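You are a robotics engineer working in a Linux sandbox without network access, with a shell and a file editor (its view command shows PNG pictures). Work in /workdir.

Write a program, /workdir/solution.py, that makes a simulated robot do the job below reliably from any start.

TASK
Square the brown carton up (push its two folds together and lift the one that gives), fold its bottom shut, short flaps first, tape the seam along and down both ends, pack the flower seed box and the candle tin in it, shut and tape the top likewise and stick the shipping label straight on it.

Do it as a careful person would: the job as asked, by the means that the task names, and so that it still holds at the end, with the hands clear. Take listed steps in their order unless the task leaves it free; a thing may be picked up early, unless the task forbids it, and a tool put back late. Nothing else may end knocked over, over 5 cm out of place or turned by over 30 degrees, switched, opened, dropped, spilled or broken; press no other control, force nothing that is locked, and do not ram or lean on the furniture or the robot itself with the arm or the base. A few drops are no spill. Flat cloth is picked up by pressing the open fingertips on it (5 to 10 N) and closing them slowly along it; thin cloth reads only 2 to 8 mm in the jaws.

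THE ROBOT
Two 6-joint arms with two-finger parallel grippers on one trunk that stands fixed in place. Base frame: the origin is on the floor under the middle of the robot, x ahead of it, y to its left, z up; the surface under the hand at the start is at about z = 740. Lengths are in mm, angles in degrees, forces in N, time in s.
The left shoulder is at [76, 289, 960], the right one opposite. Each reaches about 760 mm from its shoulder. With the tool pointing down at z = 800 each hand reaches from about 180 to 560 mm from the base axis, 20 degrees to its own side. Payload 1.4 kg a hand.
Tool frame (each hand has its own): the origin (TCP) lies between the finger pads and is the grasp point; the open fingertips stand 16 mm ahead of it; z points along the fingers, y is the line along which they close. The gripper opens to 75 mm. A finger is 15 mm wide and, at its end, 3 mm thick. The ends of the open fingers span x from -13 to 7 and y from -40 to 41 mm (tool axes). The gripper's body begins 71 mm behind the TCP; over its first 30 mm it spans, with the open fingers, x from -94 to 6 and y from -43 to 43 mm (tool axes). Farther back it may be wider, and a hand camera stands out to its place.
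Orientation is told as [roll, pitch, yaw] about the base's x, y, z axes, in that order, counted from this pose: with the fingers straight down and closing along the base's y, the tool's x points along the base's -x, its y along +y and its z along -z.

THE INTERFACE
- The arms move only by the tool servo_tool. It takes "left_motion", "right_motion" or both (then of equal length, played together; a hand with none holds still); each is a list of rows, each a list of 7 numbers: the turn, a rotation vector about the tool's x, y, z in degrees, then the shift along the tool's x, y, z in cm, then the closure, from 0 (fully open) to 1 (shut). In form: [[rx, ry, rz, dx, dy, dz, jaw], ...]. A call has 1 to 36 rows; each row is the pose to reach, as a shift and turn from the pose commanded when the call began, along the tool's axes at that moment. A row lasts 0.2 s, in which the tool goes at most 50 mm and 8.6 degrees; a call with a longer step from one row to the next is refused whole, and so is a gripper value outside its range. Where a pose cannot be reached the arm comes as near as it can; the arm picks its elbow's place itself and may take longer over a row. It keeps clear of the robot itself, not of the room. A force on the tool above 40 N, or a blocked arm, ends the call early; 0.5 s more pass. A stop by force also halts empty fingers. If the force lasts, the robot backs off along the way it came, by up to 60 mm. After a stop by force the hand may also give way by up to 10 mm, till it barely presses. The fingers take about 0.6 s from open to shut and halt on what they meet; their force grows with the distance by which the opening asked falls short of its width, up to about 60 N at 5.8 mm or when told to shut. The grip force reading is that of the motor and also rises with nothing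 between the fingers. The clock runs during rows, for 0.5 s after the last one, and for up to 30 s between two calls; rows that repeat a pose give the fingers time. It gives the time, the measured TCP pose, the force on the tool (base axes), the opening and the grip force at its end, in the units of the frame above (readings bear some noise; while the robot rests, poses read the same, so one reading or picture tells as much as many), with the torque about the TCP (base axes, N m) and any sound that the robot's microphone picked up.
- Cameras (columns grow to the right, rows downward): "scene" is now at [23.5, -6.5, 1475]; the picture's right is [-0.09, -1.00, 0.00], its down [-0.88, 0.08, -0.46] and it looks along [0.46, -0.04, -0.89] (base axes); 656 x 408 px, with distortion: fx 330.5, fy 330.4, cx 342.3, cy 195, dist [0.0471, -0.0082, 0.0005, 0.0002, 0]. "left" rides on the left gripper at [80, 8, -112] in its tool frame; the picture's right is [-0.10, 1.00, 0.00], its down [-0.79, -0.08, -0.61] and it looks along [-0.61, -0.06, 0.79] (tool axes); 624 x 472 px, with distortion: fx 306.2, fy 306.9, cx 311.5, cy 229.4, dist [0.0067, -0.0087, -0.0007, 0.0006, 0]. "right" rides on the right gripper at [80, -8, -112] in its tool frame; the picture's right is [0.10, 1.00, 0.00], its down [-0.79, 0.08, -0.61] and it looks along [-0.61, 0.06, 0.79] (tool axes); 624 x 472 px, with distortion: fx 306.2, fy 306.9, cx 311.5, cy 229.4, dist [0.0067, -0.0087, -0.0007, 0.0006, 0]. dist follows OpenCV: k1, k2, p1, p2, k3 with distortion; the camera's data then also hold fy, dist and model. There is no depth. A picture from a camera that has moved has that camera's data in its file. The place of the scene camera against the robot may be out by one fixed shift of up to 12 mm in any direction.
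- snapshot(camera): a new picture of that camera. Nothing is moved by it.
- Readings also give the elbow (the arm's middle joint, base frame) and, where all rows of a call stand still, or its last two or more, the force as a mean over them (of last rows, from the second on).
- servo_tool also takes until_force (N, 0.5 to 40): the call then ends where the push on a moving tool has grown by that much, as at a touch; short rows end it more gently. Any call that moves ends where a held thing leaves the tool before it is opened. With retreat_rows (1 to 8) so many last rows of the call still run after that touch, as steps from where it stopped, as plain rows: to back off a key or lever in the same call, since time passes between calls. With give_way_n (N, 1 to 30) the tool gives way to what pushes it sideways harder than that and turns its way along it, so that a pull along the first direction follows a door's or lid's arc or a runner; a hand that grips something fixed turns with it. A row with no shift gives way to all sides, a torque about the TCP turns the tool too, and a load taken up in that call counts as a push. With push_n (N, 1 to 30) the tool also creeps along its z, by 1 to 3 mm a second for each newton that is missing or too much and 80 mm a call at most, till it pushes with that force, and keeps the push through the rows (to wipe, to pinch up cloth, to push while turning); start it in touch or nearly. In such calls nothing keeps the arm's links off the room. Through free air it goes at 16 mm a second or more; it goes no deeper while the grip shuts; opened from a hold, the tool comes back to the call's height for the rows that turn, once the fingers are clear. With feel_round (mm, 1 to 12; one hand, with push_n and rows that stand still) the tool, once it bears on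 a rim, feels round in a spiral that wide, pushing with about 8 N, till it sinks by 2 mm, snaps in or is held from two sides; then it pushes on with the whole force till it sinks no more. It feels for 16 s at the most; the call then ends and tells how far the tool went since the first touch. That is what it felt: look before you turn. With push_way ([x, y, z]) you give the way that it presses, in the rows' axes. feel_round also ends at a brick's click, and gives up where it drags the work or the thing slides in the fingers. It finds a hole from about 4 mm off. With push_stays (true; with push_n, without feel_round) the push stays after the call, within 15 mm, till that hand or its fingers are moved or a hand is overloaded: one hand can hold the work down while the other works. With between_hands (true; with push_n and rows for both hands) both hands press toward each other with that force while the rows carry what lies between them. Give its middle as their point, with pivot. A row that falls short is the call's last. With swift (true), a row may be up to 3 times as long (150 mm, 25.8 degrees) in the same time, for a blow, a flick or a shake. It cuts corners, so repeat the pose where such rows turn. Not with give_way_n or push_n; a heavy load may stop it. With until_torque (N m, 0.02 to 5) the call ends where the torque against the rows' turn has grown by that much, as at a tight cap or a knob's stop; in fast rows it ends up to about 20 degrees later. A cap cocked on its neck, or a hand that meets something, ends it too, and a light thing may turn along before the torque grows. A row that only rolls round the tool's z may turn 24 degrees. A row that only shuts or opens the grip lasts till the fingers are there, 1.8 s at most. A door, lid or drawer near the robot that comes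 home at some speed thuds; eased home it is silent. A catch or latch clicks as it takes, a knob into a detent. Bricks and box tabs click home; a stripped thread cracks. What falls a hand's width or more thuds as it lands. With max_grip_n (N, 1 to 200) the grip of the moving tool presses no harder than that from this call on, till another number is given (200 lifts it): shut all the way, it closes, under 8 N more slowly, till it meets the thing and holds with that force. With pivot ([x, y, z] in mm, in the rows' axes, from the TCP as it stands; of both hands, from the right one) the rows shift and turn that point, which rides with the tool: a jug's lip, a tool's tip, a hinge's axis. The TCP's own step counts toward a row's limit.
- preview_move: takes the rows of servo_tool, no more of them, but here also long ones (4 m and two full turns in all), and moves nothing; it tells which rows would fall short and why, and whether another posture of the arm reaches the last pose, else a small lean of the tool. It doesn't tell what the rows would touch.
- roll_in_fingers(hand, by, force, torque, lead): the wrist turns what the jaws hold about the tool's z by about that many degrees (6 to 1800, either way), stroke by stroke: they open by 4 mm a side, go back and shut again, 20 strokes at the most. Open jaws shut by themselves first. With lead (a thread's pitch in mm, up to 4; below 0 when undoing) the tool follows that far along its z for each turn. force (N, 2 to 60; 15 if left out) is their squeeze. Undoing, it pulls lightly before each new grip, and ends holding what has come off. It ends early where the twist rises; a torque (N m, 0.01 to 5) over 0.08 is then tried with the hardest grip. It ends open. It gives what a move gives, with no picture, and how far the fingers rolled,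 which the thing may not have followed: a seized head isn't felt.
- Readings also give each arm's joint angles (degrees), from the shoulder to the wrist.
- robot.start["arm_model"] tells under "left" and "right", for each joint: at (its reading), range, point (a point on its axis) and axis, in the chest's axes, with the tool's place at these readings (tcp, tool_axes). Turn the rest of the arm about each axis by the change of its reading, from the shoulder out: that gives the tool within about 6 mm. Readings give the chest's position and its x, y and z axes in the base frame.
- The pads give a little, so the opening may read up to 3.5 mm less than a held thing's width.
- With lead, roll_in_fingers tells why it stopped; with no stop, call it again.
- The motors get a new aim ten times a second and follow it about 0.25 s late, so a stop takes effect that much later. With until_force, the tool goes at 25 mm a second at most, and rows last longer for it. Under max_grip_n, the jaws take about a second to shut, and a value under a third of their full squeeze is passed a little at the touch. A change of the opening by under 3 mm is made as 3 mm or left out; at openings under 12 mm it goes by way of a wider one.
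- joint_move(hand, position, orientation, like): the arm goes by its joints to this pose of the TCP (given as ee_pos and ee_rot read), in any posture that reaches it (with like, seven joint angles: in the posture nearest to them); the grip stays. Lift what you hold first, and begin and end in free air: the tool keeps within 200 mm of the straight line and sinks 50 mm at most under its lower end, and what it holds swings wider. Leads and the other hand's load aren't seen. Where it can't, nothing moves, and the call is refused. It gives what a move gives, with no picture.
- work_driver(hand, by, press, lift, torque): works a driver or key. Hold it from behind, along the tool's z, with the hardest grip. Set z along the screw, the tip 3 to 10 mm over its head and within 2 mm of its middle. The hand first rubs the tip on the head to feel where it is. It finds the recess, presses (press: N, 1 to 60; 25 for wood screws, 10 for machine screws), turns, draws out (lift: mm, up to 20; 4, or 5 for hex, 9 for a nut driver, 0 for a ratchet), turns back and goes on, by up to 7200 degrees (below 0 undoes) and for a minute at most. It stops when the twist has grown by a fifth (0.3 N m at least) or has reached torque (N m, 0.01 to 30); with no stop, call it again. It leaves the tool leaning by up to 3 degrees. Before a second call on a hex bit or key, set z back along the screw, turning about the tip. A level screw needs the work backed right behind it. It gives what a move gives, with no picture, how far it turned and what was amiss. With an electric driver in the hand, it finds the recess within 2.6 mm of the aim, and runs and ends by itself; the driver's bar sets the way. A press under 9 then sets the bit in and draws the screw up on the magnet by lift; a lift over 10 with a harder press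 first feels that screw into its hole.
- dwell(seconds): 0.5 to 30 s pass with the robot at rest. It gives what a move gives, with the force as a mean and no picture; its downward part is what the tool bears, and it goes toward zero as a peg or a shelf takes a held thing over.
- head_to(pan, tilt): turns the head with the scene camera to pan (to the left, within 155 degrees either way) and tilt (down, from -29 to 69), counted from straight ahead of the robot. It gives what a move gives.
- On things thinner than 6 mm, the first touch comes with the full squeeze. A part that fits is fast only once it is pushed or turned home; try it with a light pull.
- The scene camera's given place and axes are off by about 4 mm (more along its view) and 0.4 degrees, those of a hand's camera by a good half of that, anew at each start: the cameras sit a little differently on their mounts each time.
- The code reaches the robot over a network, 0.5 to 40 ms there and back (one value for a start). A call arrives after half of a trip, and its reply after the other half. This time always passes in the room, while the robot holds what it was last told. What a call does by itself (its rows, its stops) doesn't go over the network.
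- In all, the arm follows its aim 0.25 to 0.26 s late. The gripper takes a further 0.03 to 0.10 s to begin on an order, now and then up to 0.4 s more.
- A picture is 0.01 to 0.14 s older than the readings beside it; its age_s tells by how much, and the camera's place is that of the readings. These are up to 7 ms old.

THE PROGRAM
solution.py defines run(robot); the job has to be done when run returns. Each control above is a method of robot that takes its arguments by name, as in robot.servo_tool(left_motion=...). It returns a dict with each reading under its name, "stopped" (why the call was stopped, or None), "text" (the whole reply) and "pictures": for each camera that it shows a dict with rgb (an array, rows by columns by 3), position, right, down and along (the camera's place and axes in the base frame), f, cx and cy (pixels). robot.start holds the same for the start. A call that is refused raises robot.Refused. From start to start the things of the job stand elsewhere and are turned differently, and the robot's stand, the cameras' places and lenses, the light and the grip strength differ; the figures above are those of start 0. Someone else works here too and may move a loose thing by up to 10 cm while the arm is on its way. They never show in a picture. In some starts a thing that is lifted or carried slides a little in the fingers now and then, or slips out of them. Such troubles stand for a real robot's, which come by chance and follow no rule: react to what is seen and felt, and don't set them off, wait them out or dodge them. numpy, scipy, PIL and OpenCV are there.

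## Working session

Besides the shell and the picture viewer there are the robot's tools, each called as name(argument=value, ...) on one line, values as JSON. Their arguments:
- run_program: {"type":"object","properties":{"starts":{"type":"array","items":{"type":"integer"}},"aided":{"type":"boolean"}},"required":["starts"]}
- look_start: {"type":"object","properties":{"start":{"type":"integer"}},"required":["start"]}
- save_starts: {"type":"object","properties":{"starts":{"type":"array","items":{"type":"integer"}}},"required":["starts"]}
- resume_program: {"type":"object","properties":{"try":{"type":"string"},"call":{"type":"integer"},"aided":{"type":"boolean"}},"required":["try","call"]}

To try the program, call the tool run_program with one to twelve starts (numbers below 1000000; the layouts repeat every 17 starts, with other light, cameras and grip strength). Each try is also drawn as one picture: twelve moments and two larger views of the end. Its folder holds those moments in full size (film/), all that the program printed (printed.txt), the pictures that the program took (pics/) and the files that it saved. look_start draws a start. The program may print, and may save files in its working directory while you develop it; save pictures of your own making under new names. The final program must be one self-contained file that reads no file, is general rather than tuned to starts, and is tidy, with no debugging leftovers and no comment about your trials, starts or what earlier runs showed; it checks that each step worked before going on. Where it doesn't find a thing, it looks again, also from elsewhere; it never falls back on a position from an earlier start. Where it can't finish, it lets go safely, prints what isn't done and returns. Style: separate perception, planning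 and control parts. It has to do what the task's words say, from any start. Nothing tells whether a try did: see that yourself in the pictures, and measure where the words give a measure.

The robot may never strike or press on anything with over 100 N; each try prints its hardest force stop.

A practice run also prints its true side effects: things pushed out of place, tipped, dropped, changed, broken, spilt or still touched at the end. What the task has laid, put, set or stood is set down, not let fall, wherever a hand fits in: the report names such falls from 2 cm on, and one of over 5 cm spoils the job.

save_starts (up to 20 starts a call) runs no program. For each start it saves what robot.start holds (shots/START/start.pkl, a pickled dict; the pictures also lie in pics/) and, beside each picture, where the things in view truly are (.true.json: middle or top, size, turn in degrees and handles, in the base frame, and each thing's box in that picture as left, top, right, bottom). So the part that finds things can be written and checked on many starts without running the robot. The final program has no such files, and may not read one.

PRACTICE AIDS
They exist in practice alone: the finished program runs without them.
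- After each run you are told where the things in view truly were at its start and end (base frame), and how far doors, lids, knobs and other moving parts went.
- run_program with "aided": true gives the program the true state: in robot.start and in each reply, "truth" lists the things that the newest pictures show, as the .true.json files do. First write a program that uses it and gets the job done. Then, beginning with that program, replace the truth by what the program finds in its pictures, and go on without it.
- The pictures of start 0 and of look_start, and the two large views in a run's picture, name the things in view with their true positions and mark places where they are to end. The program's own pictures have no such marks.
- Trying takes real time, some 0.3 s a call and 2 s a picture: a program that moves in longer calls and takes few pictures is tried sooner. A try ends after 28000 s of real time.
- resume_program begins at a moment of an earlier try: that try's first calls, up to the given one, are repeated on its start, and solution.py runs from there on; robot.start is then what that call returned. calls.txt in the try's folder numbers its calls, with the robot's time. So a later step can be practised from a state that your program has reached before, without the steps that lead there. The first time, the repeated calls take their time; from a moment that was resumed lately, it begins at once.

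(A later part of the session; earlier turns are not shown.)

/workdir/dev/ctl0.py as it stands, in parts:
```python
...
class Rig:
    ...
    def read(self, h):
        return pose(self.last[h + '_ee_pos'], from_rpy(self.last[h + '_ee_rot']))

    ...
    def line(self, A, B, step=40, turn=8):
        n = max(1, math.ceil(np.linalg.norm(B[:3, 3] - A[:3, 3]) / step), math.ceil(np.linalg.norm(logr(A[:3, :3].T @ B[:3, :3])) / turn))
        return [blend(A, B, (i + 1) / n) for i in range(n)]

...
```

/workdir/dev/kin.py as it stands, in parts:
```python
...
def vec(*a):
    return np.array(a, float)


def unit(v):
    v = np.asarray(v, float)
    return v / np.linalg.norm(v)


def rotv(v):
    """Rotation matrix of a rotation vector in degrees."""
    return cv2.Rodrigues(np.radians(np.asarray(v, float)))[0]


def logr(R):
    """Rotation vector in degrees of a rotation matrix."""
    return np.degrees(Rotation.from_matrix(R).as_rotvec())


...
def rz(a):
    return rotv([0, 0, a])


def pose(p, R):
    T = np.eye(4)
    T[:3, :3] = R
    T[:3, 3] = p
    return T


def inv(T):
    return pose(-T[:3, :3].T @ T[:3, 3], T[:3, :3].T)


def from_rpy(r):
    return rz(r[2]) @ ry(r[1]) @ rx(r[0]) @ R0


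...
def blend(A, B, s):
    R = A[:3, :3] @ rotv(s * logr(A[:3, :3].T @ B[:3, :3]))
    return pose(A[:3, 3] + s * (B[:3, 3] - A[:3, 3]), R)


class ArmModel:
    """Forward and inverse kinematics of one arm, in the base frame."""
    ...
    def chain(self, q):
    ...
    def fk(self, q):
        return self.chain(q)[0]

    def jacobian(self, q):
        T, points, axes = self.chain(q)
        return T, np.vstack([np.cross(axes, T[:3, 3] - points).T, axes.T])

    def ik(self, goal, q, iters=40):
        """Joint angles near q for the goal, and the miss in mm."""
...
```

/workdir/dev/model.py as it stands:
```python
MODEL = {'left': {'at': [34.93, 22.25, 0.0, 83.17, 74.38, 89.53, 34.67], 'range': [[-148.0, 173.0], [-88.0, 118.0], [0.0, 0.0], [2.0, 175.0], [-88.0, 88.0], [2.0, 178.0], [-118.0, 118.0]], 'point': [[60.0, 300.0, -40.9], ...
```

```bash
cd /workdir; cat > dev/cam.py <<'E'
class View:
    """A picture with its camera: projects points and casts rays."""

    def __init__(self, pic):
        self.rgb = np.ascontiguousarray(pic['rgb'], np.uint8)
        self.K = np.array([[pic['f'], 0, pic['cx']], [0, pic.get('fy', pic['f']), pic['cy']], [0, 0, 1.0]])
        self.dist = np.array(pic.get('dist', np.zeros(5)), float)
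        U, _, Vt = np.linalg.svd(np.column_stack([pic['right'], pic['down'], pic['along']]))
        self.T = pose(pic['position'], U @ Vt)

    def project(self, pts, T=None):
        T = self.T if T is None else T
        c = (np.asarray(pts, float) - T[:3, 3]) @ T[:3, :3]
        z = np.maximum(c[..., 2], 1.0)
        x, y = c[..., 0] / z, c[..., 1] / z
        r2 = np.minimum(x * x + y * y, 4.0)
        k1, k2, p1, p2, k3 = self.dist
        g = 1 + r2 * (k1 + r2 * (k2 + r2 * k3))
        xd = x * g + 2 * p1 * x * y + p2 * (r2 + 2 * x * x)
        yd = y * g + p1 * (r2 + 2 * y * y) + 2 * p2 * x * y
        return np.stack([self.K[0, 0] * xd + self.K[0, 2], self.K[1, 1] * yd + self.K[1, 2]], -1)

    def rays(self, px):
        n = cv2.undistortPoints(np.asarray(px, float).reshape(-1, 1, 2), self.K, self.dist).reshape(-1, 2)
        return np.c_[n, np.ones(len(n))] @ self.T[:3, :3].T

    def on_level(self, px, z):
        d = self.rays(px)
        return self.T[:3, 3] + d * ((z - self.T[2, 3]) / d[:, 2])[:, None]
E
cat > dev/base.py <<'E'
import pickle, json, glob, sys, os
for f in ('kin','model','cam'): exec(open(f'/workdir/dev/{f}.py').read())
np.set_printoptions(precision=2,suppress=True,linewidth=170)
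M={h:ArmModel(MODEL[h],vec(0.1,0,960.1)) for h in ('left','right')}
def loadpic(f):
    d=json.load(open(f[:-4]+'.json')); d['rgb']=cv2.imread(f)[:,:,::-1]; return d
def sheet(ims,cols,out,sc=1):
    ims=[cv2.resize(i,None,fx=sc,fy=sc,interpolation=cv2.INTER_AREA if sc<1 else cv2.INTER_CUBIC) for i in ims]
    h = max(i.shape[0] for i in ims); w = max(i.shape[1] for i in ims)
    ims = [cv2.copyMakeBorder(i, 0, h - i.shape[0], 0, w - i.shape[1], 0) for i in ims]
    while len(ims) % cols: ims.append(np.zeros_like(ims[0]))
    cv2.imwrite(out, np.vstack([np.hstack(ims[i:i + cols]) for i in range(0, len(ims), cols)])[:,:,::-1])
E
cat > tmp/an1.py <<'E'
exec(open('/workdir/dev/base.py').read())
log,r=pickle.load(open('runs/005_start17/log.pkl','rb'))
for l in log[:20]:
    h=l['h']; q=np.array(l['last'][h+'_joint angles'])[M[h].USED]; q1=np.array(l['first'][h+'_joint angles'])[M[h].USED]
    print(h[0],np.sign(l['qcmd']-l['q0']).astype(int),q1-l['qcmd'],np.abs(q-q1).max().round(1),l['last'][h+'_force'])
ims=[]
c=vec(381,-168,742); R=rz(-89)
def fl(u,v,z): return c+R@vec(u,v,0)+[0,0,z-742]
out=[fl(-110,-125,749),fl(260,-125,749),fl(260,125,749),fl(-110,125,749)]
for l in log[:6]+log[14:20]:
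    v=View(l['pic']); im=v.rgb.copy()
    pts=np.vstack([np.linspace(out[i],out[(i+1)%4],20) for i in range(4)])
    cv2.polylines(im,[v.project(pts).astype(np.int32)],True,(255,0,0),1)
    ims.append(im[::-1,::-1].copy())
sheet(ims,4,'tmp/a.png',0.6)
E
python3 tmp/an1.py
```

```text
r [-1  1 -1  1  1  1] [ 0.04 -0.55  0.81 -0.68 -0.26 -0.49] 0.0 [-0.6, -0.5, -1.2]
r [ 1 -1  1 -1  1 -1] [-0.21  0.12  0.73 -0.46 -0.5   0.25] 0.0 [1.9, 1.5, 1.0]
r [-1 -1  1 -1 -1 -1] [ 0.03  0.81 -0.59  0.43  0.19  0.35] 0.0 [1.0, 0.6, -0.4]
r [-1 -1  1  1 -1 -1] [ 0.71 -0.7   0.36 -0.84  0.49  1.18] 0.4 [-0.1, 0.7, -0.3]
r [ 1  1 -1 -1  1  1] [ 0.15 -0.55  0.25 -0.02 -0.25  0.08] 0.0 [-1.6, 0.1, -0.7]
r [-1 -1 -1  1  1  1] [-0.1   0.67 -0.03  0.24 -0.48 -0.74] 0.0 [-0.6, -0.1, -0.4]
r [ 1 -1  1 -1  1 -1] [-0.26  0.38 -0.53  0.5  -0.21  0.23] 0.1 [1.6, 0.7, 0.0]
r [-1  1 -1  1 -1 -1] [ 0.09 -0.64  0.89 -0.94  0.23  0.41] 0.0 [-1.3, 1.3, 0.6]
r [ 1 -1 -1  1  1  1] [-0.05 -0.58  0.74 -0.56 -0.52 -0.39] 0.0 [-1.5, -0.6, -0.5]
r [-1  1 -1 -1  1  1] [ 0.01 -0.84  1.02 -0.25 -0.12 -0.55] 0.1 [-0.9, 0.4, -0.1]
r [ 1 -1  1  1  1 -1] [-0.05  0.34 -0.14 -0.16 -0.02  0.63] 0.0 [0.5, 0.8, 0.2]
r [-1  1  1 -1 -1 -1] [ 0.05 -0.59  0.39  0.12  0.28  0.13] 0.0 [-1.7, 0.7, 0.9]
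r [-1  1 -1  1 -1  1] [ 0.3  -0.38 -0.04 -0.11  0.36 -0.21] 0.0 [-2.2, -0.9, -0.8]
r [ 1 -1  1 -1  1  1] [-0.38  0.05 -0.11  0.37 -0.36 -0.78] 0.0 [1.5, 0.0, 0.6]
l [ 1  1  1 -1 -1  1] [-0.14 -0.54  0.7  -0.17  0.12 -0.22] 0.1 [-0.6, 1.8, -1.3]
l [ 1  1 -1  1  1 -1] [-0.01 -0.96  0.97 -0.31 -0.26  0.64] 0.0 [0.8, 0.6, -0.1]
l [-1 -1  1  1 -1 -1] [ 0.06 -0.1   0.75 -0.97  0.24  0.45] 0.0 [0.0, -0.3, 0.0]
l [-1 -1  1 -1 -1  1] [ 0.22  0.79 -0.55  0.36 -0.39 -0.29] 0.0 [0.9, -1.0, -0.4]
l [ 1  1 -1 -1 -1  1] [-0.23 -0.74  0.56  0.35  0.48 -0.52] 0.0 [-0.6, 0.5, 0.1]
l [ 1 -1  1 -1  1 -1] [-0.28  0.57 -0.07  0.01 -0.5   0.17] 0.0 [0.6, -1.3, 0.4]
```

View /workdir/tmp/a.png

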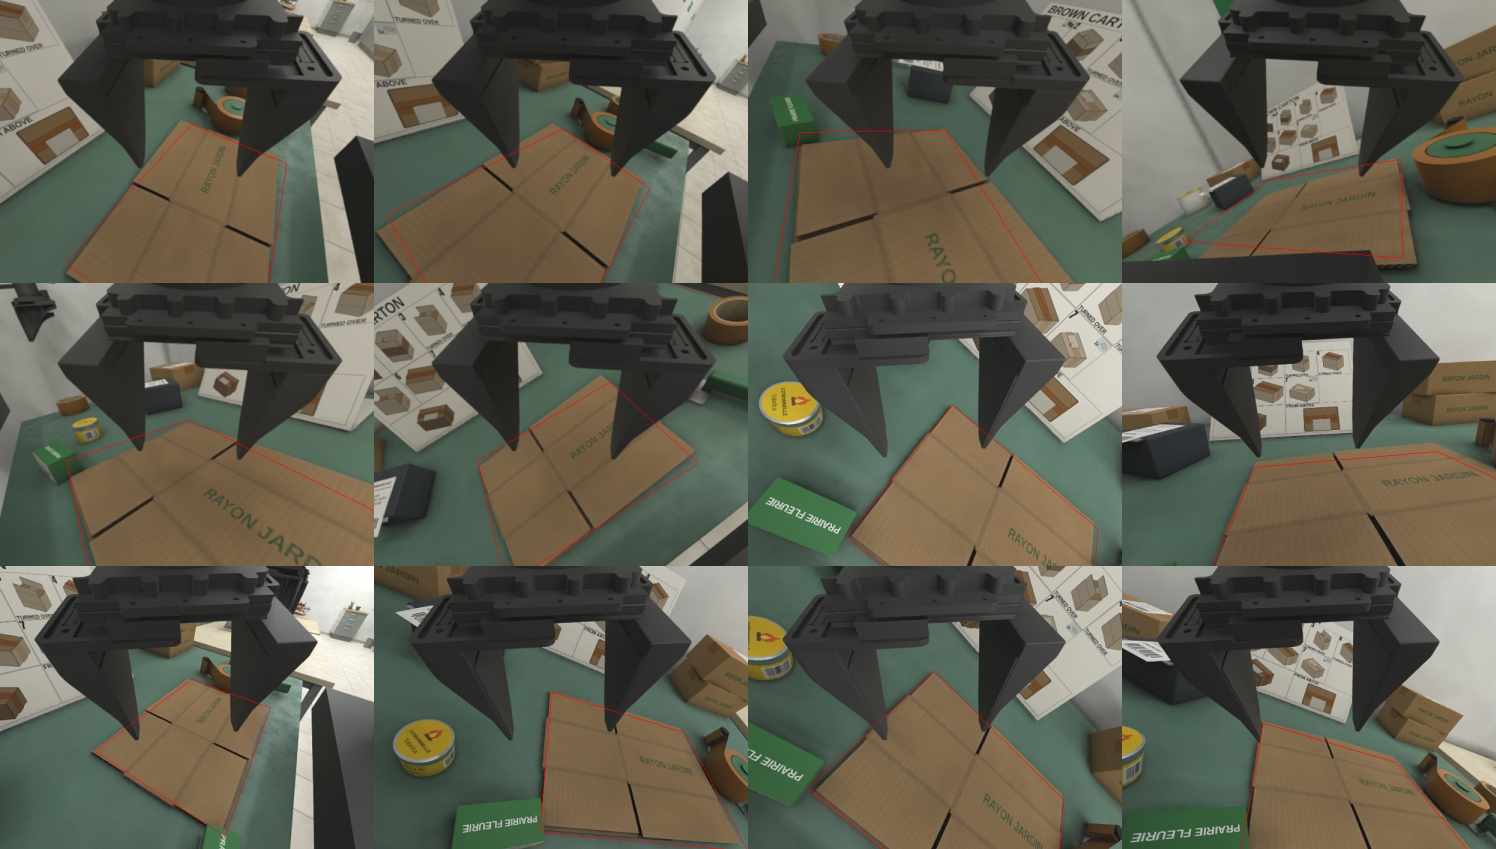

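```bash
cd /workdir; cat > tmp/an2.py <<'E'
exec(open('/workdir/dev/base.py').read())
from scipy.optimize import least_squares
from scipy.ndimage import map_coordinates
c=vec(381,-168,742); R=rz(-89)
def fl(u,v,z): return c+R@vec(u,v,0)+[0,0,z-742]
def segs(g):
    uL,uR,vl,vs,uLw,uRw=g
    # counter-clockwise seen from above (u right, v up)
    return [((uL+3,-vs,747.5),(36,-vs,751)),((46,-vl,752.5),(uR-3,-vl,752.5)),
     ((uR,-vl+4,752.5),(uR,-56,752.5)),((uRw,-45,752),(uRw,45,752)),((uR,56,752.5),(uR,vl-4,752.5)),
     ((uR-3,vl,752.5),(46,vl,752.5)),((36,vs,751),(uL+3,vs,747.5)),
     ((uL,vl-4,747),(uL,56,747)),((uLw,45,747),(uLw,-45,747)),((uL,-56,747),(uL,-vl+4,747))]
def samples(g):
    P=[];N=[]
    for a,b in segs(g):
        a=fl(*a);b=fl(*b); n=max(3,int(round(np.linalg.norm(b-a)/20))*2)
        d=unit(b-a)
        for s in np.linspace(0,1,n): P.append(a+(b-a)*s);N.append([d[1],-d[0],0])
    return np.array(P),np.array(N)
def chroma(rgb):
    f=cv2.GaussianBlur(rgb.astype(np.float32),(0,0),0.7)
    return (f[...,0]-f[...,1])/(f[...,0]+f[...,1]+10)
def match(v,ch,T,P,N,rad):
    p=v.project(P,T); t=v.project(P+np.cross([0,0,1],N),T)-p; t/=np.linalg.norm(t,axis=1)[:,None]
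    n=np.c_[t[:,1],-t[:,0]]; n*=np.sign(((v.project(P+N,T)-p)*n).sum(1))[:,None]
    s=np.arange(-rad,rad+.1,0.5)
    xy=p[:,None]+n[:,None]*s[None,:,None]
    pr=map_coordinates(ch,[xy[...,1],xy[...,0]],order=1,cval=np.nan)
    k=5
    ins=pr[:,:-2*k]; out=pr[:,2*k:]
    sc=np.nan_to_num(np.minimum(ins-0.04,-0.05-out),nan=-1)
    good=sc>0
    gr=np.nan_to_num(pr[:,k-1:-k-1]-pr[:,k+1:-k+1 if k>1 else None])*good
    i=gr.argmax(1); ok=gr.max(1)>0.02
    w=gr*(np.abs(np.arange(gr.shape[1])-i[:,None])<=3)
    off=(w*s[k:-k]).sum(1)/np.maximum(w.sum(1),1e-9)
    return p+n*off[:,None],n,ok
def dT(T,x): return T@pose(x[:3],rotv(x[3:]))
g0=np.array([-110,258,127,124,-112,262.])
data={}
for s in (0,17,34):
    log,r=pickle.load(open(f'runs/005_start{s}/log.pkl','rb'))
    for l in log:
        v=View(l['pic']); ch=chroma(v.rgb); x=np.zeros(6); P,N=samples(g0)
        for rad in (50,30,15,8,5,5):
            m,n,ok=match(v,ch,dT(v.T,x),P,N,rad)
            f=lambda x:np.r_[((v.project(P,dT(v.T,x))-m)*n).sum(1)[ok],x/[20,20,20,4,4,4]]
            o=least_squares(f,x,loss='cauchy',f_scale=rad/8); x=o.x
        l['x']=x;l['ok']=ok;l['m']=m;l['n']=n;l['v']=v
        l['rms']=np.median(np.abs(f(x)[:-6]))
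    data[s]=log
    print(s,[(int(l['ok'].sum()),round(l['rms'],1)) for l in log])
pickle.dump(data,open('tmp/an2.pkl','wb'))
ims=[]
for l in [data[0][i] for i in (0,1,14,15)]:
    v=l['v'];T=dT(v.T,l['x'])
    u,w=np.meshgrid(np.arange(-130,280,.6),np.arange(140,-140,-.6))
    p=v.project(c+np.stack([u,w,0*u+9],-1)@R.T,T).astype(np.float32)
    im=cv2.remap(v.rgb,p[...,0],p[...,1],cv2.INTER_CUBIC)
    for a,b in segs(g0): cv2.line(im,(int((a[0]+130)/.6),int((140-a[1])/.6)),(int((b[0]+130)/.6),int((140-b[1])/.6)),(255,0,0))
    ims.append(im)
sheet(ims,2,'tmp/a.png')
E
time python3 tmp/an2.py
```

```text
0 [(77, np.float64(0.2)), (74, np.float64(0.2)), (59, np.float64(0.2)), (67, np.float64(0.2)), (56, np.float64(0.1)), (88, np.float64(0.2)), (71, np.float64(0.2)), (82, np.float64(0.2)), (74, np.float64(0.2)), (54, np.float64(0.1)), (78, np.float64(0.3)), (68, np.float64(0.2)), (57, np.float64(0.2)), (74, np.float64(0.2)), (60, np.float64(0.2)), (60, np.float64(0.1)), (88, np.float64(0.2)), (95, np.float64(0.4)), (63, np.float64(0.1)), (60, np.float64(0.1)), (98, np.float64(0.4)), (84, np.float64(0.1)), (76, np.float64(0.2)), (47, np.float64(0.2)), (85, np.float64(0.4)), (94, np.float64(0.1)), (59, np.float64(0.2)), (56, np.float64(0.1))]
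17 [(70, np.float64(0.2)), (71, np.float64(0.2)), (59, np.float64(0.2)), (67, np.float64(0.2)), (56, np.float64(0.2)), (88, np.float64(0.2)), (72, np.float64(0.3)), (76, np.float64(0.3)), (71, np.float64(0.2)), (52, np.float64(0.1)), (77, np.float64(0.3)), (67, np.float64(0.2)), (55, np.float64(0.2)), (71, np.float64(0.2)), (60, np.float64(0.2)), (60, np.float64(0.2)), (89, np.float64(0.2)), (94, np.float64(0.4)), (63, np.float64(0.2)), (59, np.float64(0.2)), (91, np.float64(0.3)), (81, np.float64(0.2)), (87, np.float64(0.3)), (48, np.float64(0.2)), (85, np.float64(0.3)), (94, np.float64(0.2)), (64, np.float64(0.3)), (56, np.float64(0.2))]
34 [(74, np.float64(0.2)), (73, np.float64(0.2)), (57, np.float64(0.2)), (67, np.float64(0.2)), (56, np.float64(0.2)), (89, np.float64(0.2)), (70, np.float64(0.3)), (78, np.float64(0.3)), (73, np.float64(0.2)), (55, np.float64(0.1)), (79, np.float64(0.3)), (68, np.float64(0.3)), (57, np.float64(0.2)), (73, np.float64(0.2)), (60, np.float64(0.1)), (59, np.float64(0.1)), (87, np.float64(0.2)), (92, np.float64(0.3)), (64, np.float64(0.1)), (59, np.float64(0.2)), (91, np.float64(0.3)), (80, np.float64(0.2)), (87, np.float64(0.4)), (50, np.float64(0.1)), (84, np.float64(0.4)), (92, np.float64(0.2)), (67, np.float64(0.3)), (56, np.float64(0.1))]
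real	0m4.107s
user	0m3.656s
sys	0m0.610s
```

View /workdir/tmp/a.png

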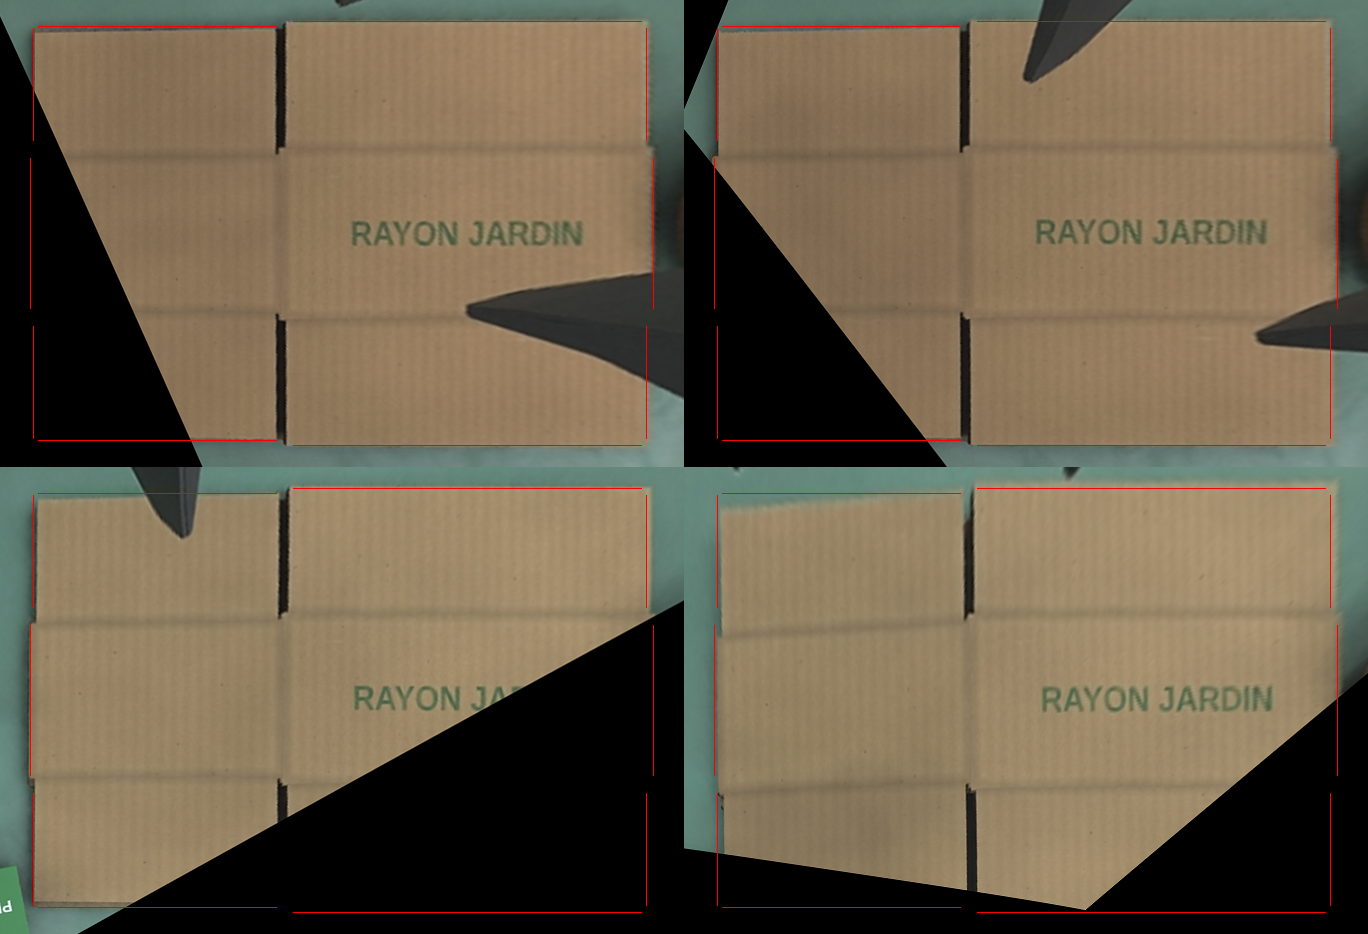

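```bash
cd /workdir; cat > tmp/an3.py <<'E'
exec(open('/workdir/dev/base.py').read())
from scipy.optimize import least_squares
data=pickle.load(open('tmp/an2.pkl','rb'))
def segs(g):
    uL,uR,vl,vs,uLw,uRw=g
    top=[((uL+3,-vs,747.5),(36,-vs,751)),((46,-vl,752.5),(uR-3,-vl,752.5)),
     ((uR,-vl+4,752.5),(uR,-56,752.5)),((uRw,-45,752),(uRw,45,752)),((uR,56,752.5),(uR,vl-4,752.5)),
     ((uR-3,vl,752.5),(46,vl,752.5)),((36,vs,751),(uL+3,vs,747.5)),
     ((uL,vl-4,747),(uL,56,747)),((uLw,45,747),(uLw,-45,747)),((uL,-56,747),(uL,-vl+4,747))]
    return top
g0=np.array([-110,258,127,124,-112,262.])
cnt=[max(3,int(round(np.linalg.norm(np.subtract(b,a))/20))*2) for a,b in segs(g0)]
def samples(g,cp):
    P=np.vstack([np.linspace(a,b,n) for (a,b),n in zip(segs(g),cnt)])
    Q=P.copy(); Q[:,2]=740+np.clip((P[:,0]-110)/150,0,1)*5
    side=np.repeat([1,1,0,0,0,1,1,0,0,0],cnt)>0
    Q[side,1]=np.sign(P[side,1])*np.where(P[side,0]<110,g[2],g[3])
    R=rz(-89+cp[2]); c=vec(381+cp[0],-168+cp[1],0)
    return P@R.T+c,Q@R.T+c
masses=[0,0,1.47,0.98,0.47,0.4,0.8]
def grav(h,q):
    T,p,a=M[h].chain(q)
    com=[(p[1]+p[2])/2,(p[2]+p[3])/2,(p[3]+p[4])/2,p[5],p[5]+T[:3,2]*50]
    ms=[1.47,0.98,0.47,0.4,0.7]
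    return np.array([sum(np.dot(np.cross(com[k]-p[j],[0,0,-9.81*ms[k]]),a[j]) for k in range(5) if k+1>=j)/1000 for j in range(6)])
for s,log in data.items():
    for l in log:
        h=l['h']; l['q']=np.array(l['last'][h+'_joint angles'])[M[h].USED]
        l['Tr']=pose(l['last'][h+'_ee_pos'],from_rpy(l['last'][h+'_ee_rot']))
        l['mount']=inv(l['Tr'])@l['v'].T
        l['tau']=grav(h,l['q']); l['dq']=l['q']-l['qcmd']; l['F0']=inv(M[h].fk(l['q']))
names=['off','mount','sag','gsign','dq']
def unpack(x): return x[:3],x[3:9],{h:x[9+30*i:39+30*i].reshape(5,6) for i,h in enumerate(('left','right'))}
def camT(l,p):
    q=l['q']+p[0]+p[2]*l['tau']+p[3]*np.tanh(l['tau']/0.05)+p[4]*np.tanh(l['dq']/0.2)
    return M[l['h']].fk(q)@l['F0']@l['Tr']@l['mount']@pose(p[1,:3],rotv(p[1,3:]))
for s,log in data.items():
  for use in ([0,1],[0,1,2],[0,1,2,3,4]):
    sig=np.array([[3]*6,[2,2,2,.3,.3,.3],[.001,.5,.5,1,1,1],[.001,.5,.5,.5,.5,.5],[.5]*6],float)
    for k in range(5):
        if k not in use: sig[k]=1e-4
    S=np.r_[.5,.5,.4,[1.5]*6,sig.ravel(),sig.ravel()]
    free=S>0.002
    def res(y,per=False):
        x=np.zeros(len(S)); x[free]=y
        cp,dg,pp=unpack(x*S); P,Q=samples(g0+dg,cp); out=[]
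        for l in log:
            T=camT(l,pp[l['h']]); ok=l['ok']
            a=((l['v'].project(P[ok],T)-l['m'][ok])*l['n'][ok]).sum(1); b=((l['v'].project(Q[ok],T)-l['m'][ok])*l['n'][ok]).sum(1)
            out.append(np.maximum(a,b))
        return out if per else np.r_[np.concatenate(out)/2,y]
    o=least_squares(res,np.zeros(free.sum()),loss='soft_l1',max_nfev=12)
    x=np.zeros(len(S)); x[free]=o.x; cp,dg,pp=unpack(x*S)
    print('start',s,use,'cost',round(o.cost),'rms',np.sqrt(np.mean(np.concatenate(res(o.x,True))**2)).round(2),cp,g0+dg)
    for h in pp:
        for k in use: print('   ',h,names[k],pp[h][k])
E
time python3 tmp/an3.py
```

```text
start 0 [0, 1] cost 249 rms 1.03 [-4.55 -0.98 -1.65] [-104.08  258.38  125.94  122.95 -107.57  262.58]
    left off [-0.26  0.7   0.3  -0.93 -2.09 -2.09]
    left mount [ 3.15  0.04 -9.03 -0.35  0.03 -0.12]
    right off [-2.48  0.17  0.99  0.74 -2.19  4.27]
    right mount [ 0.36  1.55  0.69 -0.07 -0.21 -0.16]
start 0 [0, 1, 2] cost 203 rms 0.95 [-0.65 -0.27 -1.03] [-107.38  257.6   126.83  123.65 -111.04  261.83]
    left off [-0.76 -0.23  1.17 -0.83 -2.01 -2.01]
    left mount [ 2.58 -1.36 -8.71 -0.37  0.08 -0.08]
    left sag [ 0.    0.01 -0.04 -0.07  1.09 -0.  ]
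    right off [-1.93  0.72  0.02  1.43 -2.01  4.2 ]
    right mount [ 0.26 -0.24  2.54 -0.01 -0.15 -0.1 ]
    right sag [ 0.   -0.03 -0.08  0.5  -0.63  0.  ]
start 0 [0, 1, 2, 3, 4] cost 109 rms 0.64 [-4.04 -0.12 -1.06] [-106.44  257.24  126.4   123.27 -109.98  261.31]
    left off [-0.45 -0.39  1.71 -1.05 -2.02 -1.73]
    left mount [ 1.75 -1.53 -9.31 -0.48  0.08 -0.04]
    left sag [ 0.    0.03 -0.09  0.07  0.55 -0.  ]
    left gsign [ 0.   -0.01  0.04 -0.03  0.12 -0.  ]
    left dq [ 0.18  0.02  0.02 -0.03 -0.02  0.24]
    right off [-1.85 -0.03 -0.04  1.11 -1.96  4.33]
    right mount [-0.06 -0.09  1.6  -0.11 -0.11 -0.06]
    right sag [ 0.    0.02  0.1   0.28 -0.92  0.  ]
    right gsign [ 0.   -0.   -0.    0.01  0.19  0.  ]
    right dq [ 0.08 -0.01 -0.01  0.01  0.03  0.14]
start 17 [0, 1] cost 238 rms 1.02 [-4.57 -1.23 -1.53] [-104.72  258.62  126.17  123.25 -108.13  263.04]
    left off [-0.21  0.85  0.3  -1.06 -1.93 -2.13]
    left mount [-0.07  1.57 -3.16 -0.14  0.01  0.05]
    right off [-2.43  0.2   0.85  0.85 -2.19  4.27]
    right mount [ 1.93  3.7   1.4  -0.02  0.12  0.04]
start 17 [0, 1, 2] cost 185 rms 0.9 [-2.12 -0.84 -1.29] [-105.86  258.52  126.54  123.5  -109.35  263.11]
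    left off [-0.46  0.72  0.76 -0.92 -1.88 -2.21]
    left mount [ 0.16  0.6  -2.49 -0.18 -0.02  0.  ]
    left sag [ 0.   -0.01 -0.06 -0.1   0.58 -0.  ]
    right off [-2.13  0.18  0.26  0.98 -2.04  4.34]
    right mount [1.85 3.09 2.73 0.09 0.15 0.06]
    right sag [ 0.    0.    0.02  0.29 -0.69 -0.  ]
start 17 [0, 1, 2, 3, 4] cost 114 rms 0.67 [-2.33 -0.38 -1.05] [-106.78  258.11  126.8   123.64 -110.25  262.31]
    left off [-0.54 -0.14  0.99 -0.87 -1.97 -1.94]
    left mount [-0.73 -0.29 -2.07 -0.26  0.04  0.1 ]
    left sag [ 0.    0.03 -0.04 -0.    0.   -0.  ]
    left gsign [ 0.   -0.    0.03 -0.02  0.25 -0.  ]
    left dq [ 0.17  0.05  0.04  0.01 -0.01  0.17]
    right off [-1.82  0.12 -0.42  0.94 -1.89  4.44]
    right mount [1.66 2.85 2.19 0.1  0.23 0.11]
    right sag [ 0.    0.01  0.16  0.41 -1.4   0.  ]
    right gsign [ 0.    0.   -0.01 -0.07  0.18  0.  ]
    right dq [ 0.04  0.07  0.07 -0.01  0.    0.09]
start 34 [0, 1] cost 256 rms 1.07 [-4.04 -0.76 -1.59] [-103.48  258.42  125.66  122.81 -106.77  263.01]
    left off [-0.2   1.04 -0.08 -0.93 -2.03 -2.27]
    left mount [ 2.71  0.81 -2.08 -0.01 -0.05 -0.09]
    right off [-2.58  0.21  0.9   0.8  -2.21  3.92]
    right mount [ 0.68  0.83  1.54 -0.26 -0.11 -0.08]
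start 34 [0, 1, 2] cost 203 rms 0.94 [-1.96 -0.62 -1.31] [-105.1   258.29  126.11  123.18 -108.46  262.91]
    left off [-0.44  1.02  0.5  -0.8  -1.99 -2.3 ]
    left mount [ 3.06  0.25 -2.23 -0.05 -0.11 -0.14]
    left sag [ 0.   -0.02 -0.08 -0.19  0.43 -0.  ]
    right off [-2.28  0.24 -0.04  1.32 -2.05  3.95]
    right mount [ 0.56 -0.7   3.22 -0.21 -0.05 -0.04]
    right sag [ 0.    0.01  0.02  0.43 -0.37  0.  ]
start 34 [0, 1, 2, 3, 4] cost 134 rms 0.74 [-1.24 -1.01 -1.25] [-105.03  258.7   126.29  123.17 -108.39  263.02]
    left off [-0.48  0.63  0.31 -0.84 -2.07 -2.28]
    left mount [ 2.63 -0.82 -0.68 -0.07 -0.07 -0.16]
    left sag [ 0.   -0.01 -0.03  0.03 -0.18 -0.  ]
    left gsign [ 0.    0.02  0.01 -0.02  0.23 -0.  ]
    left dq [ 0.13 -0.05 -0.07 -0.03 -0.01  0.18]
    right off [-2.25  0.25 -0.16  1.22 -1.93  3.85]
    right mount [-0.1  -0.53  3.15 -0.19 -0.02  0.03]
    right sag [ 0.   -0.    0.06  0.42 -1.19  0.  ]
    right gsign [ 0.    0.01 -0.    0.01  0.21  0.  ]
    right dq [ 0.02 -0.07 -0.08 -0.07 -0.01  0.12]
real	0m31.303s
user	0m41.348s
sys	0m0.164s
```

```bash
cd /workdir
cat > tmp/an4.py <<'E'
exec(open('/workdir/dev/base.py').read())
A={'left':[],'right':[]}
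for s in (0,17,34):
    log,r=pickle.load(open(f'runs/005_start{s}/log.pkl','rb'))
    for h in A:
        rows=[]
        for l in log:
            if l['h']!=h: continue
            q=np.array(l['last'][h+'_joint angles'])[M[h].USED]
            T,J=M[h].jacobian(q); J[:3]/=1000
            tau=J.T@np.r_[l['last'][h+'_force'],l['last'][h+'_wrist_torque']]
            rows.append((tau,q-l['qcmd']))
        t=np.array([r[0] for r in rows]); d=np.array([r[1] for r in rows])
        k=[np.polyfit(d[:,j],t[:,j],1) for j in range(6)]
        print(s,h,'Nm/rad',np.array([x[0] for x in k])*57.3,'bias',np.array([x[1] for x in k]),'res deg',np.array([np.std(t[:,j]-np.polyval(k[j],d[:,j]))/abs(k[j][0]) for j in range(6)]),'sd',d.std(0))
E
python3 tmp/an4.py
```

```text
0 left Nm/rad [-8.05 -0.15  9.88 -4.21  2.24  2.15] bias [-0.04  0.07  0.11  0.08  0.01 -0.02] res deg [ 1.49 80.62  2.12  3.83  2.29  1.42] sd [0.22 0.53 0.54 0.42 0.35 0.31]
0 right Nm/rad [  0.85  -6.9   30.6  -19.63   1.16   3.46] bias [-0.03  0.05  0.08  0.06  0.02  0.03] res deg [10.52  1.12  0.39  0.54  3.65  0.63] sd [0.29 0.5  0.5  0.4  0.41 0.39]
17 left Nm/rad [-22.89  -5.06  18.06 -16.27  -2.69   0.03] bias [-0.15  0.14  0.07  0.08  0.03 -0.01] res deg [  0.74   3.49   1.68   1.41   2.24 101.87] sd [0.25 0.76 0.72 0.44 0.37 0.59]
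17 right Nm/rad [  2.89 -10.19  22.5  -18.52   1.93   2.07] bias [ 0.08  0.03  0.    0.01 -0.01  0.01] res deg [2.54 1.16 1.16 0.91 2.31 1.2 ] sd [0.2  0.52 0.51 0.44 0.3  0.48]
34 left Nm/rad [  2.46  -2.51  26.74 -22.12  -0.33   1.3 ] bias [-0.09  0.06  0.02  0.08  0.04 -0.02] res deg [ 4.63  7.01  0.95  0.91 12.81  2.83] sd [0.19 0.71 0.61 0.44 0.39 0.41]
34 right Nm/rad [ 24.33  -4.16  34.05 -27.4   -8.14   5.71] bias [ 0.04  0.07 -0.02  0.02 -0.02 -0.  ] res deg [0.38 2.03 0.45 0.52 0.52 0.3 ] sd [0.21 0.57 0.51 0.32 0.39 0.41]
```

```bash
cd /workdir; cat > tmp/an5.py <<'E'
exec(open('/workdir/dev/base.py').read())
import matplotlib; matplotlib.use('Agg'); import matplotlib.pyplot as plt
fig,ax=plt.subplots(2,3,figsize=(13,7))
for s in (0,17,34):
    log,r=pickle.load(open(f'runs/005_start{s}/log.pkl','rb'))
    V=[];D=[]
    for a,l in zip(log[:-1],log[1:]):
        if a['h']!=l['h']: continue
        h=l['h']; A,B=a['cmd'],l['cmd']
        n = max(1, math.ceil(np.linalg.norm(B[:3, 3] - A[:3, 3]) / 40), math.ceil(np.linalg.norm(logr(A[:3, :3].T @ B[:3, :3])) / 8))
        qp,_=M[h].ik(blend(A,B,1-1/n),l['qcmd'])
        V.append(l['qcmd']-qp); D.append(np.array(l['last'][h+'_joint angles'])[M[h].USED]-l['qcmd'])
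    V=np.array(V);D=np.array(D)
    for j in range(6): ax.flat[j].plot(V[:,j],D[:,j],'.'); ax.flat[j].grid(True); ax.flat[j].set_title(f'J{j+1}')
plt.tight_layout(); plt.savefig('tmp/a.png',dpi=80)
E
python3 tmp/an5.py
```

```text
Traceback (most recent call last):
  File "/workdir/tmp/an5.py", line 2, in <module>
    import matplotlib; matplotlib.use('Agg'); import matplotlib.pyplot as plt
    ^^^^^^^^^^^^^^^^^
ModuleNotFoundError: No module named 'matplotlib'
```

View /workdir/tmp/a.png

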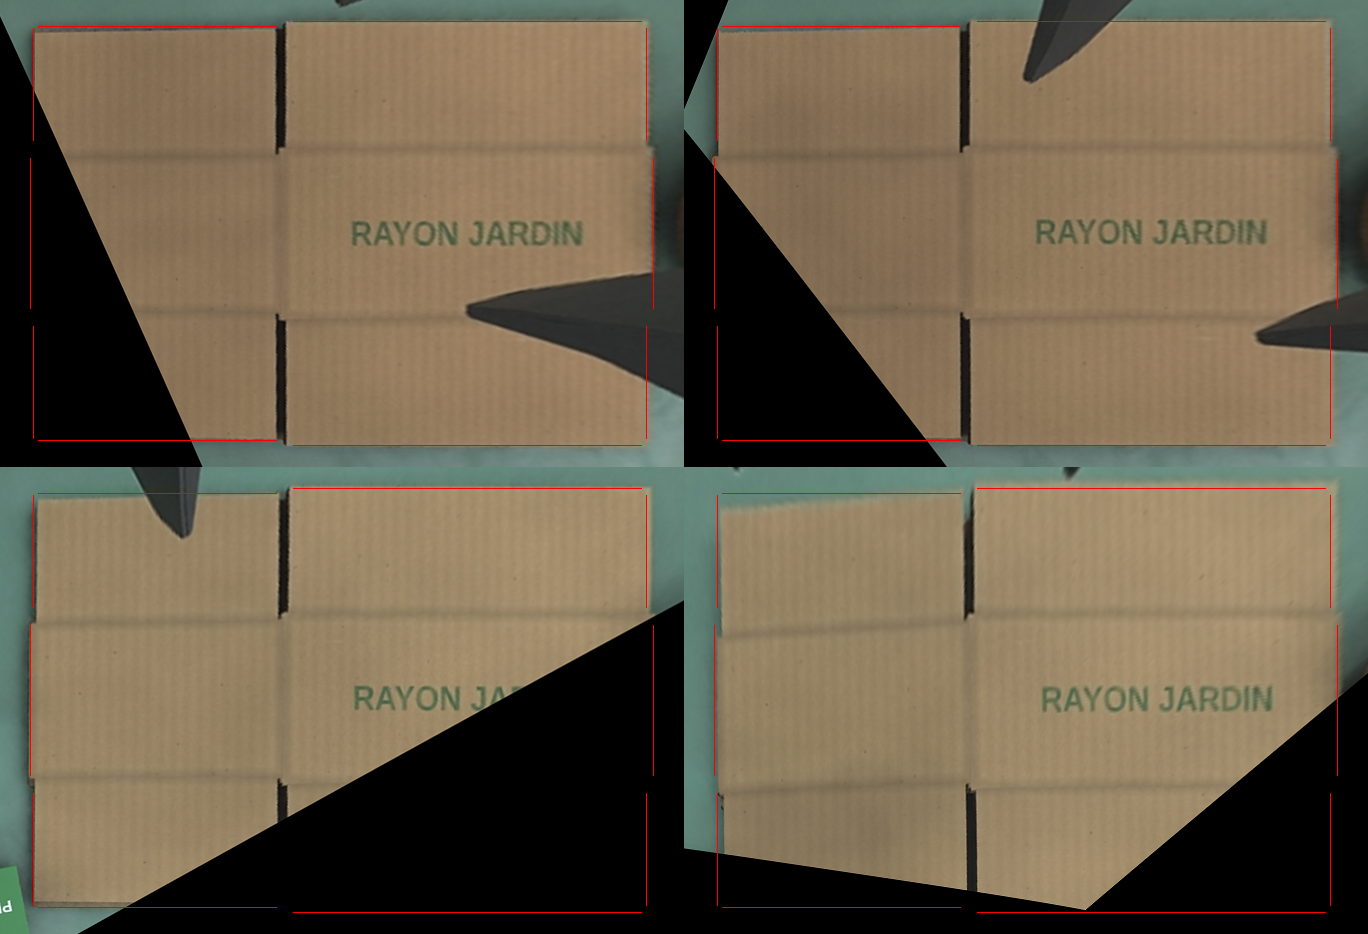

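```bash
cd /workdir; cat >> dev/base.py <<'E'
def plot(series,title='',w=400,h=280,line=False,equal=False):
    im=np.full((h,w,3),255,np.uint8)
    X=np.concatenate([np.ravel(s[0]) for s in series]);Y=np.concatenate([np.ravel(s[1]) for s in series])
    x0,x1,y0,y1=X.min(),X.max()+1e-9,Y.min(),Y.max()+1e-9
    if equal:
        k=max((x1-x0)/(w-50),(y1-y0)/(h-40)); x1=x0+k*(w-50); y1=y0+k*(h-40)
    f=lambda x,y:(int(40+(x-x0)/(x1-x0)*(w-50)),int(h-20-(y-y0)/(y1-y0)*(h-40)))
    cv2.line(im,f(x0,0),f(x1,0),(200,200,200));cv2.line(im,f(0,y0),f(0,y1),(200,200,200))
    cols=[(220,0,0),(0,150,0),(0,0,220),(200,120,0),(150,0,150),(0,150,150),(0,0,0)]
    for i,(x,y) in enumerate(series):
        p=[f(a,b) for a,b in zip(x,y)]
        for a in p: cv2.circle(im,a,2,cols[i%7],-1)
        if line: cv2.polylines(im,[np.array(p)],False,cols[i%7])
    for t,p in ((f'{y1:.3g}',(0,22)),(f'{y0:.3g}',(0,h-22)),(f'{x0:.3g}',(35,h-5)),(f'{x1:.3g}',(w-45,h-5)),(title,(w//3,12))): cv2.putText(im,t,p,0,.4,(0,0,0))
    return im
E
cat > tmp/an5.py <<'E'
exec(open('/workdir/dev/base.py').read())
S=[]
for s in (0,17,34):
    log,r=pickle.load(open(f'runs/005_start{s}/log.pkl','rb'))
    V=[];D=[]
    for a,l in zip(log[:-1],log[1:]):
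        if a['h']!=l['h']: continue
        h=l['h']; A,B=a['cmd'],l['cmd']
        n = max(1, math.ceil(np.linalg.norm(B[:3, 3] - A[:3, 3]) / 40), math.ceil(np.linalg.norm(logr(A[:3, :3].T @ B[:3, :3])) / 8))
        qp,_=M[h].ik(blend(A,B,1-1/n),l['qcmd'])
        V.append(l['qcmd']-qp); D.append(np.array(l['last'][h+'_joint angles'])[M[h].USED]-l['qcmd'])
    S.append((np.array(V),np.array(D)))
sheet([plot([(V[:,j],D[:,j]) for V,D in S],f'J{j+1}') for j in range(6)],3,'tmp/a.png')
E
python3 tmp/an5.py
```

```text
(no output)
```

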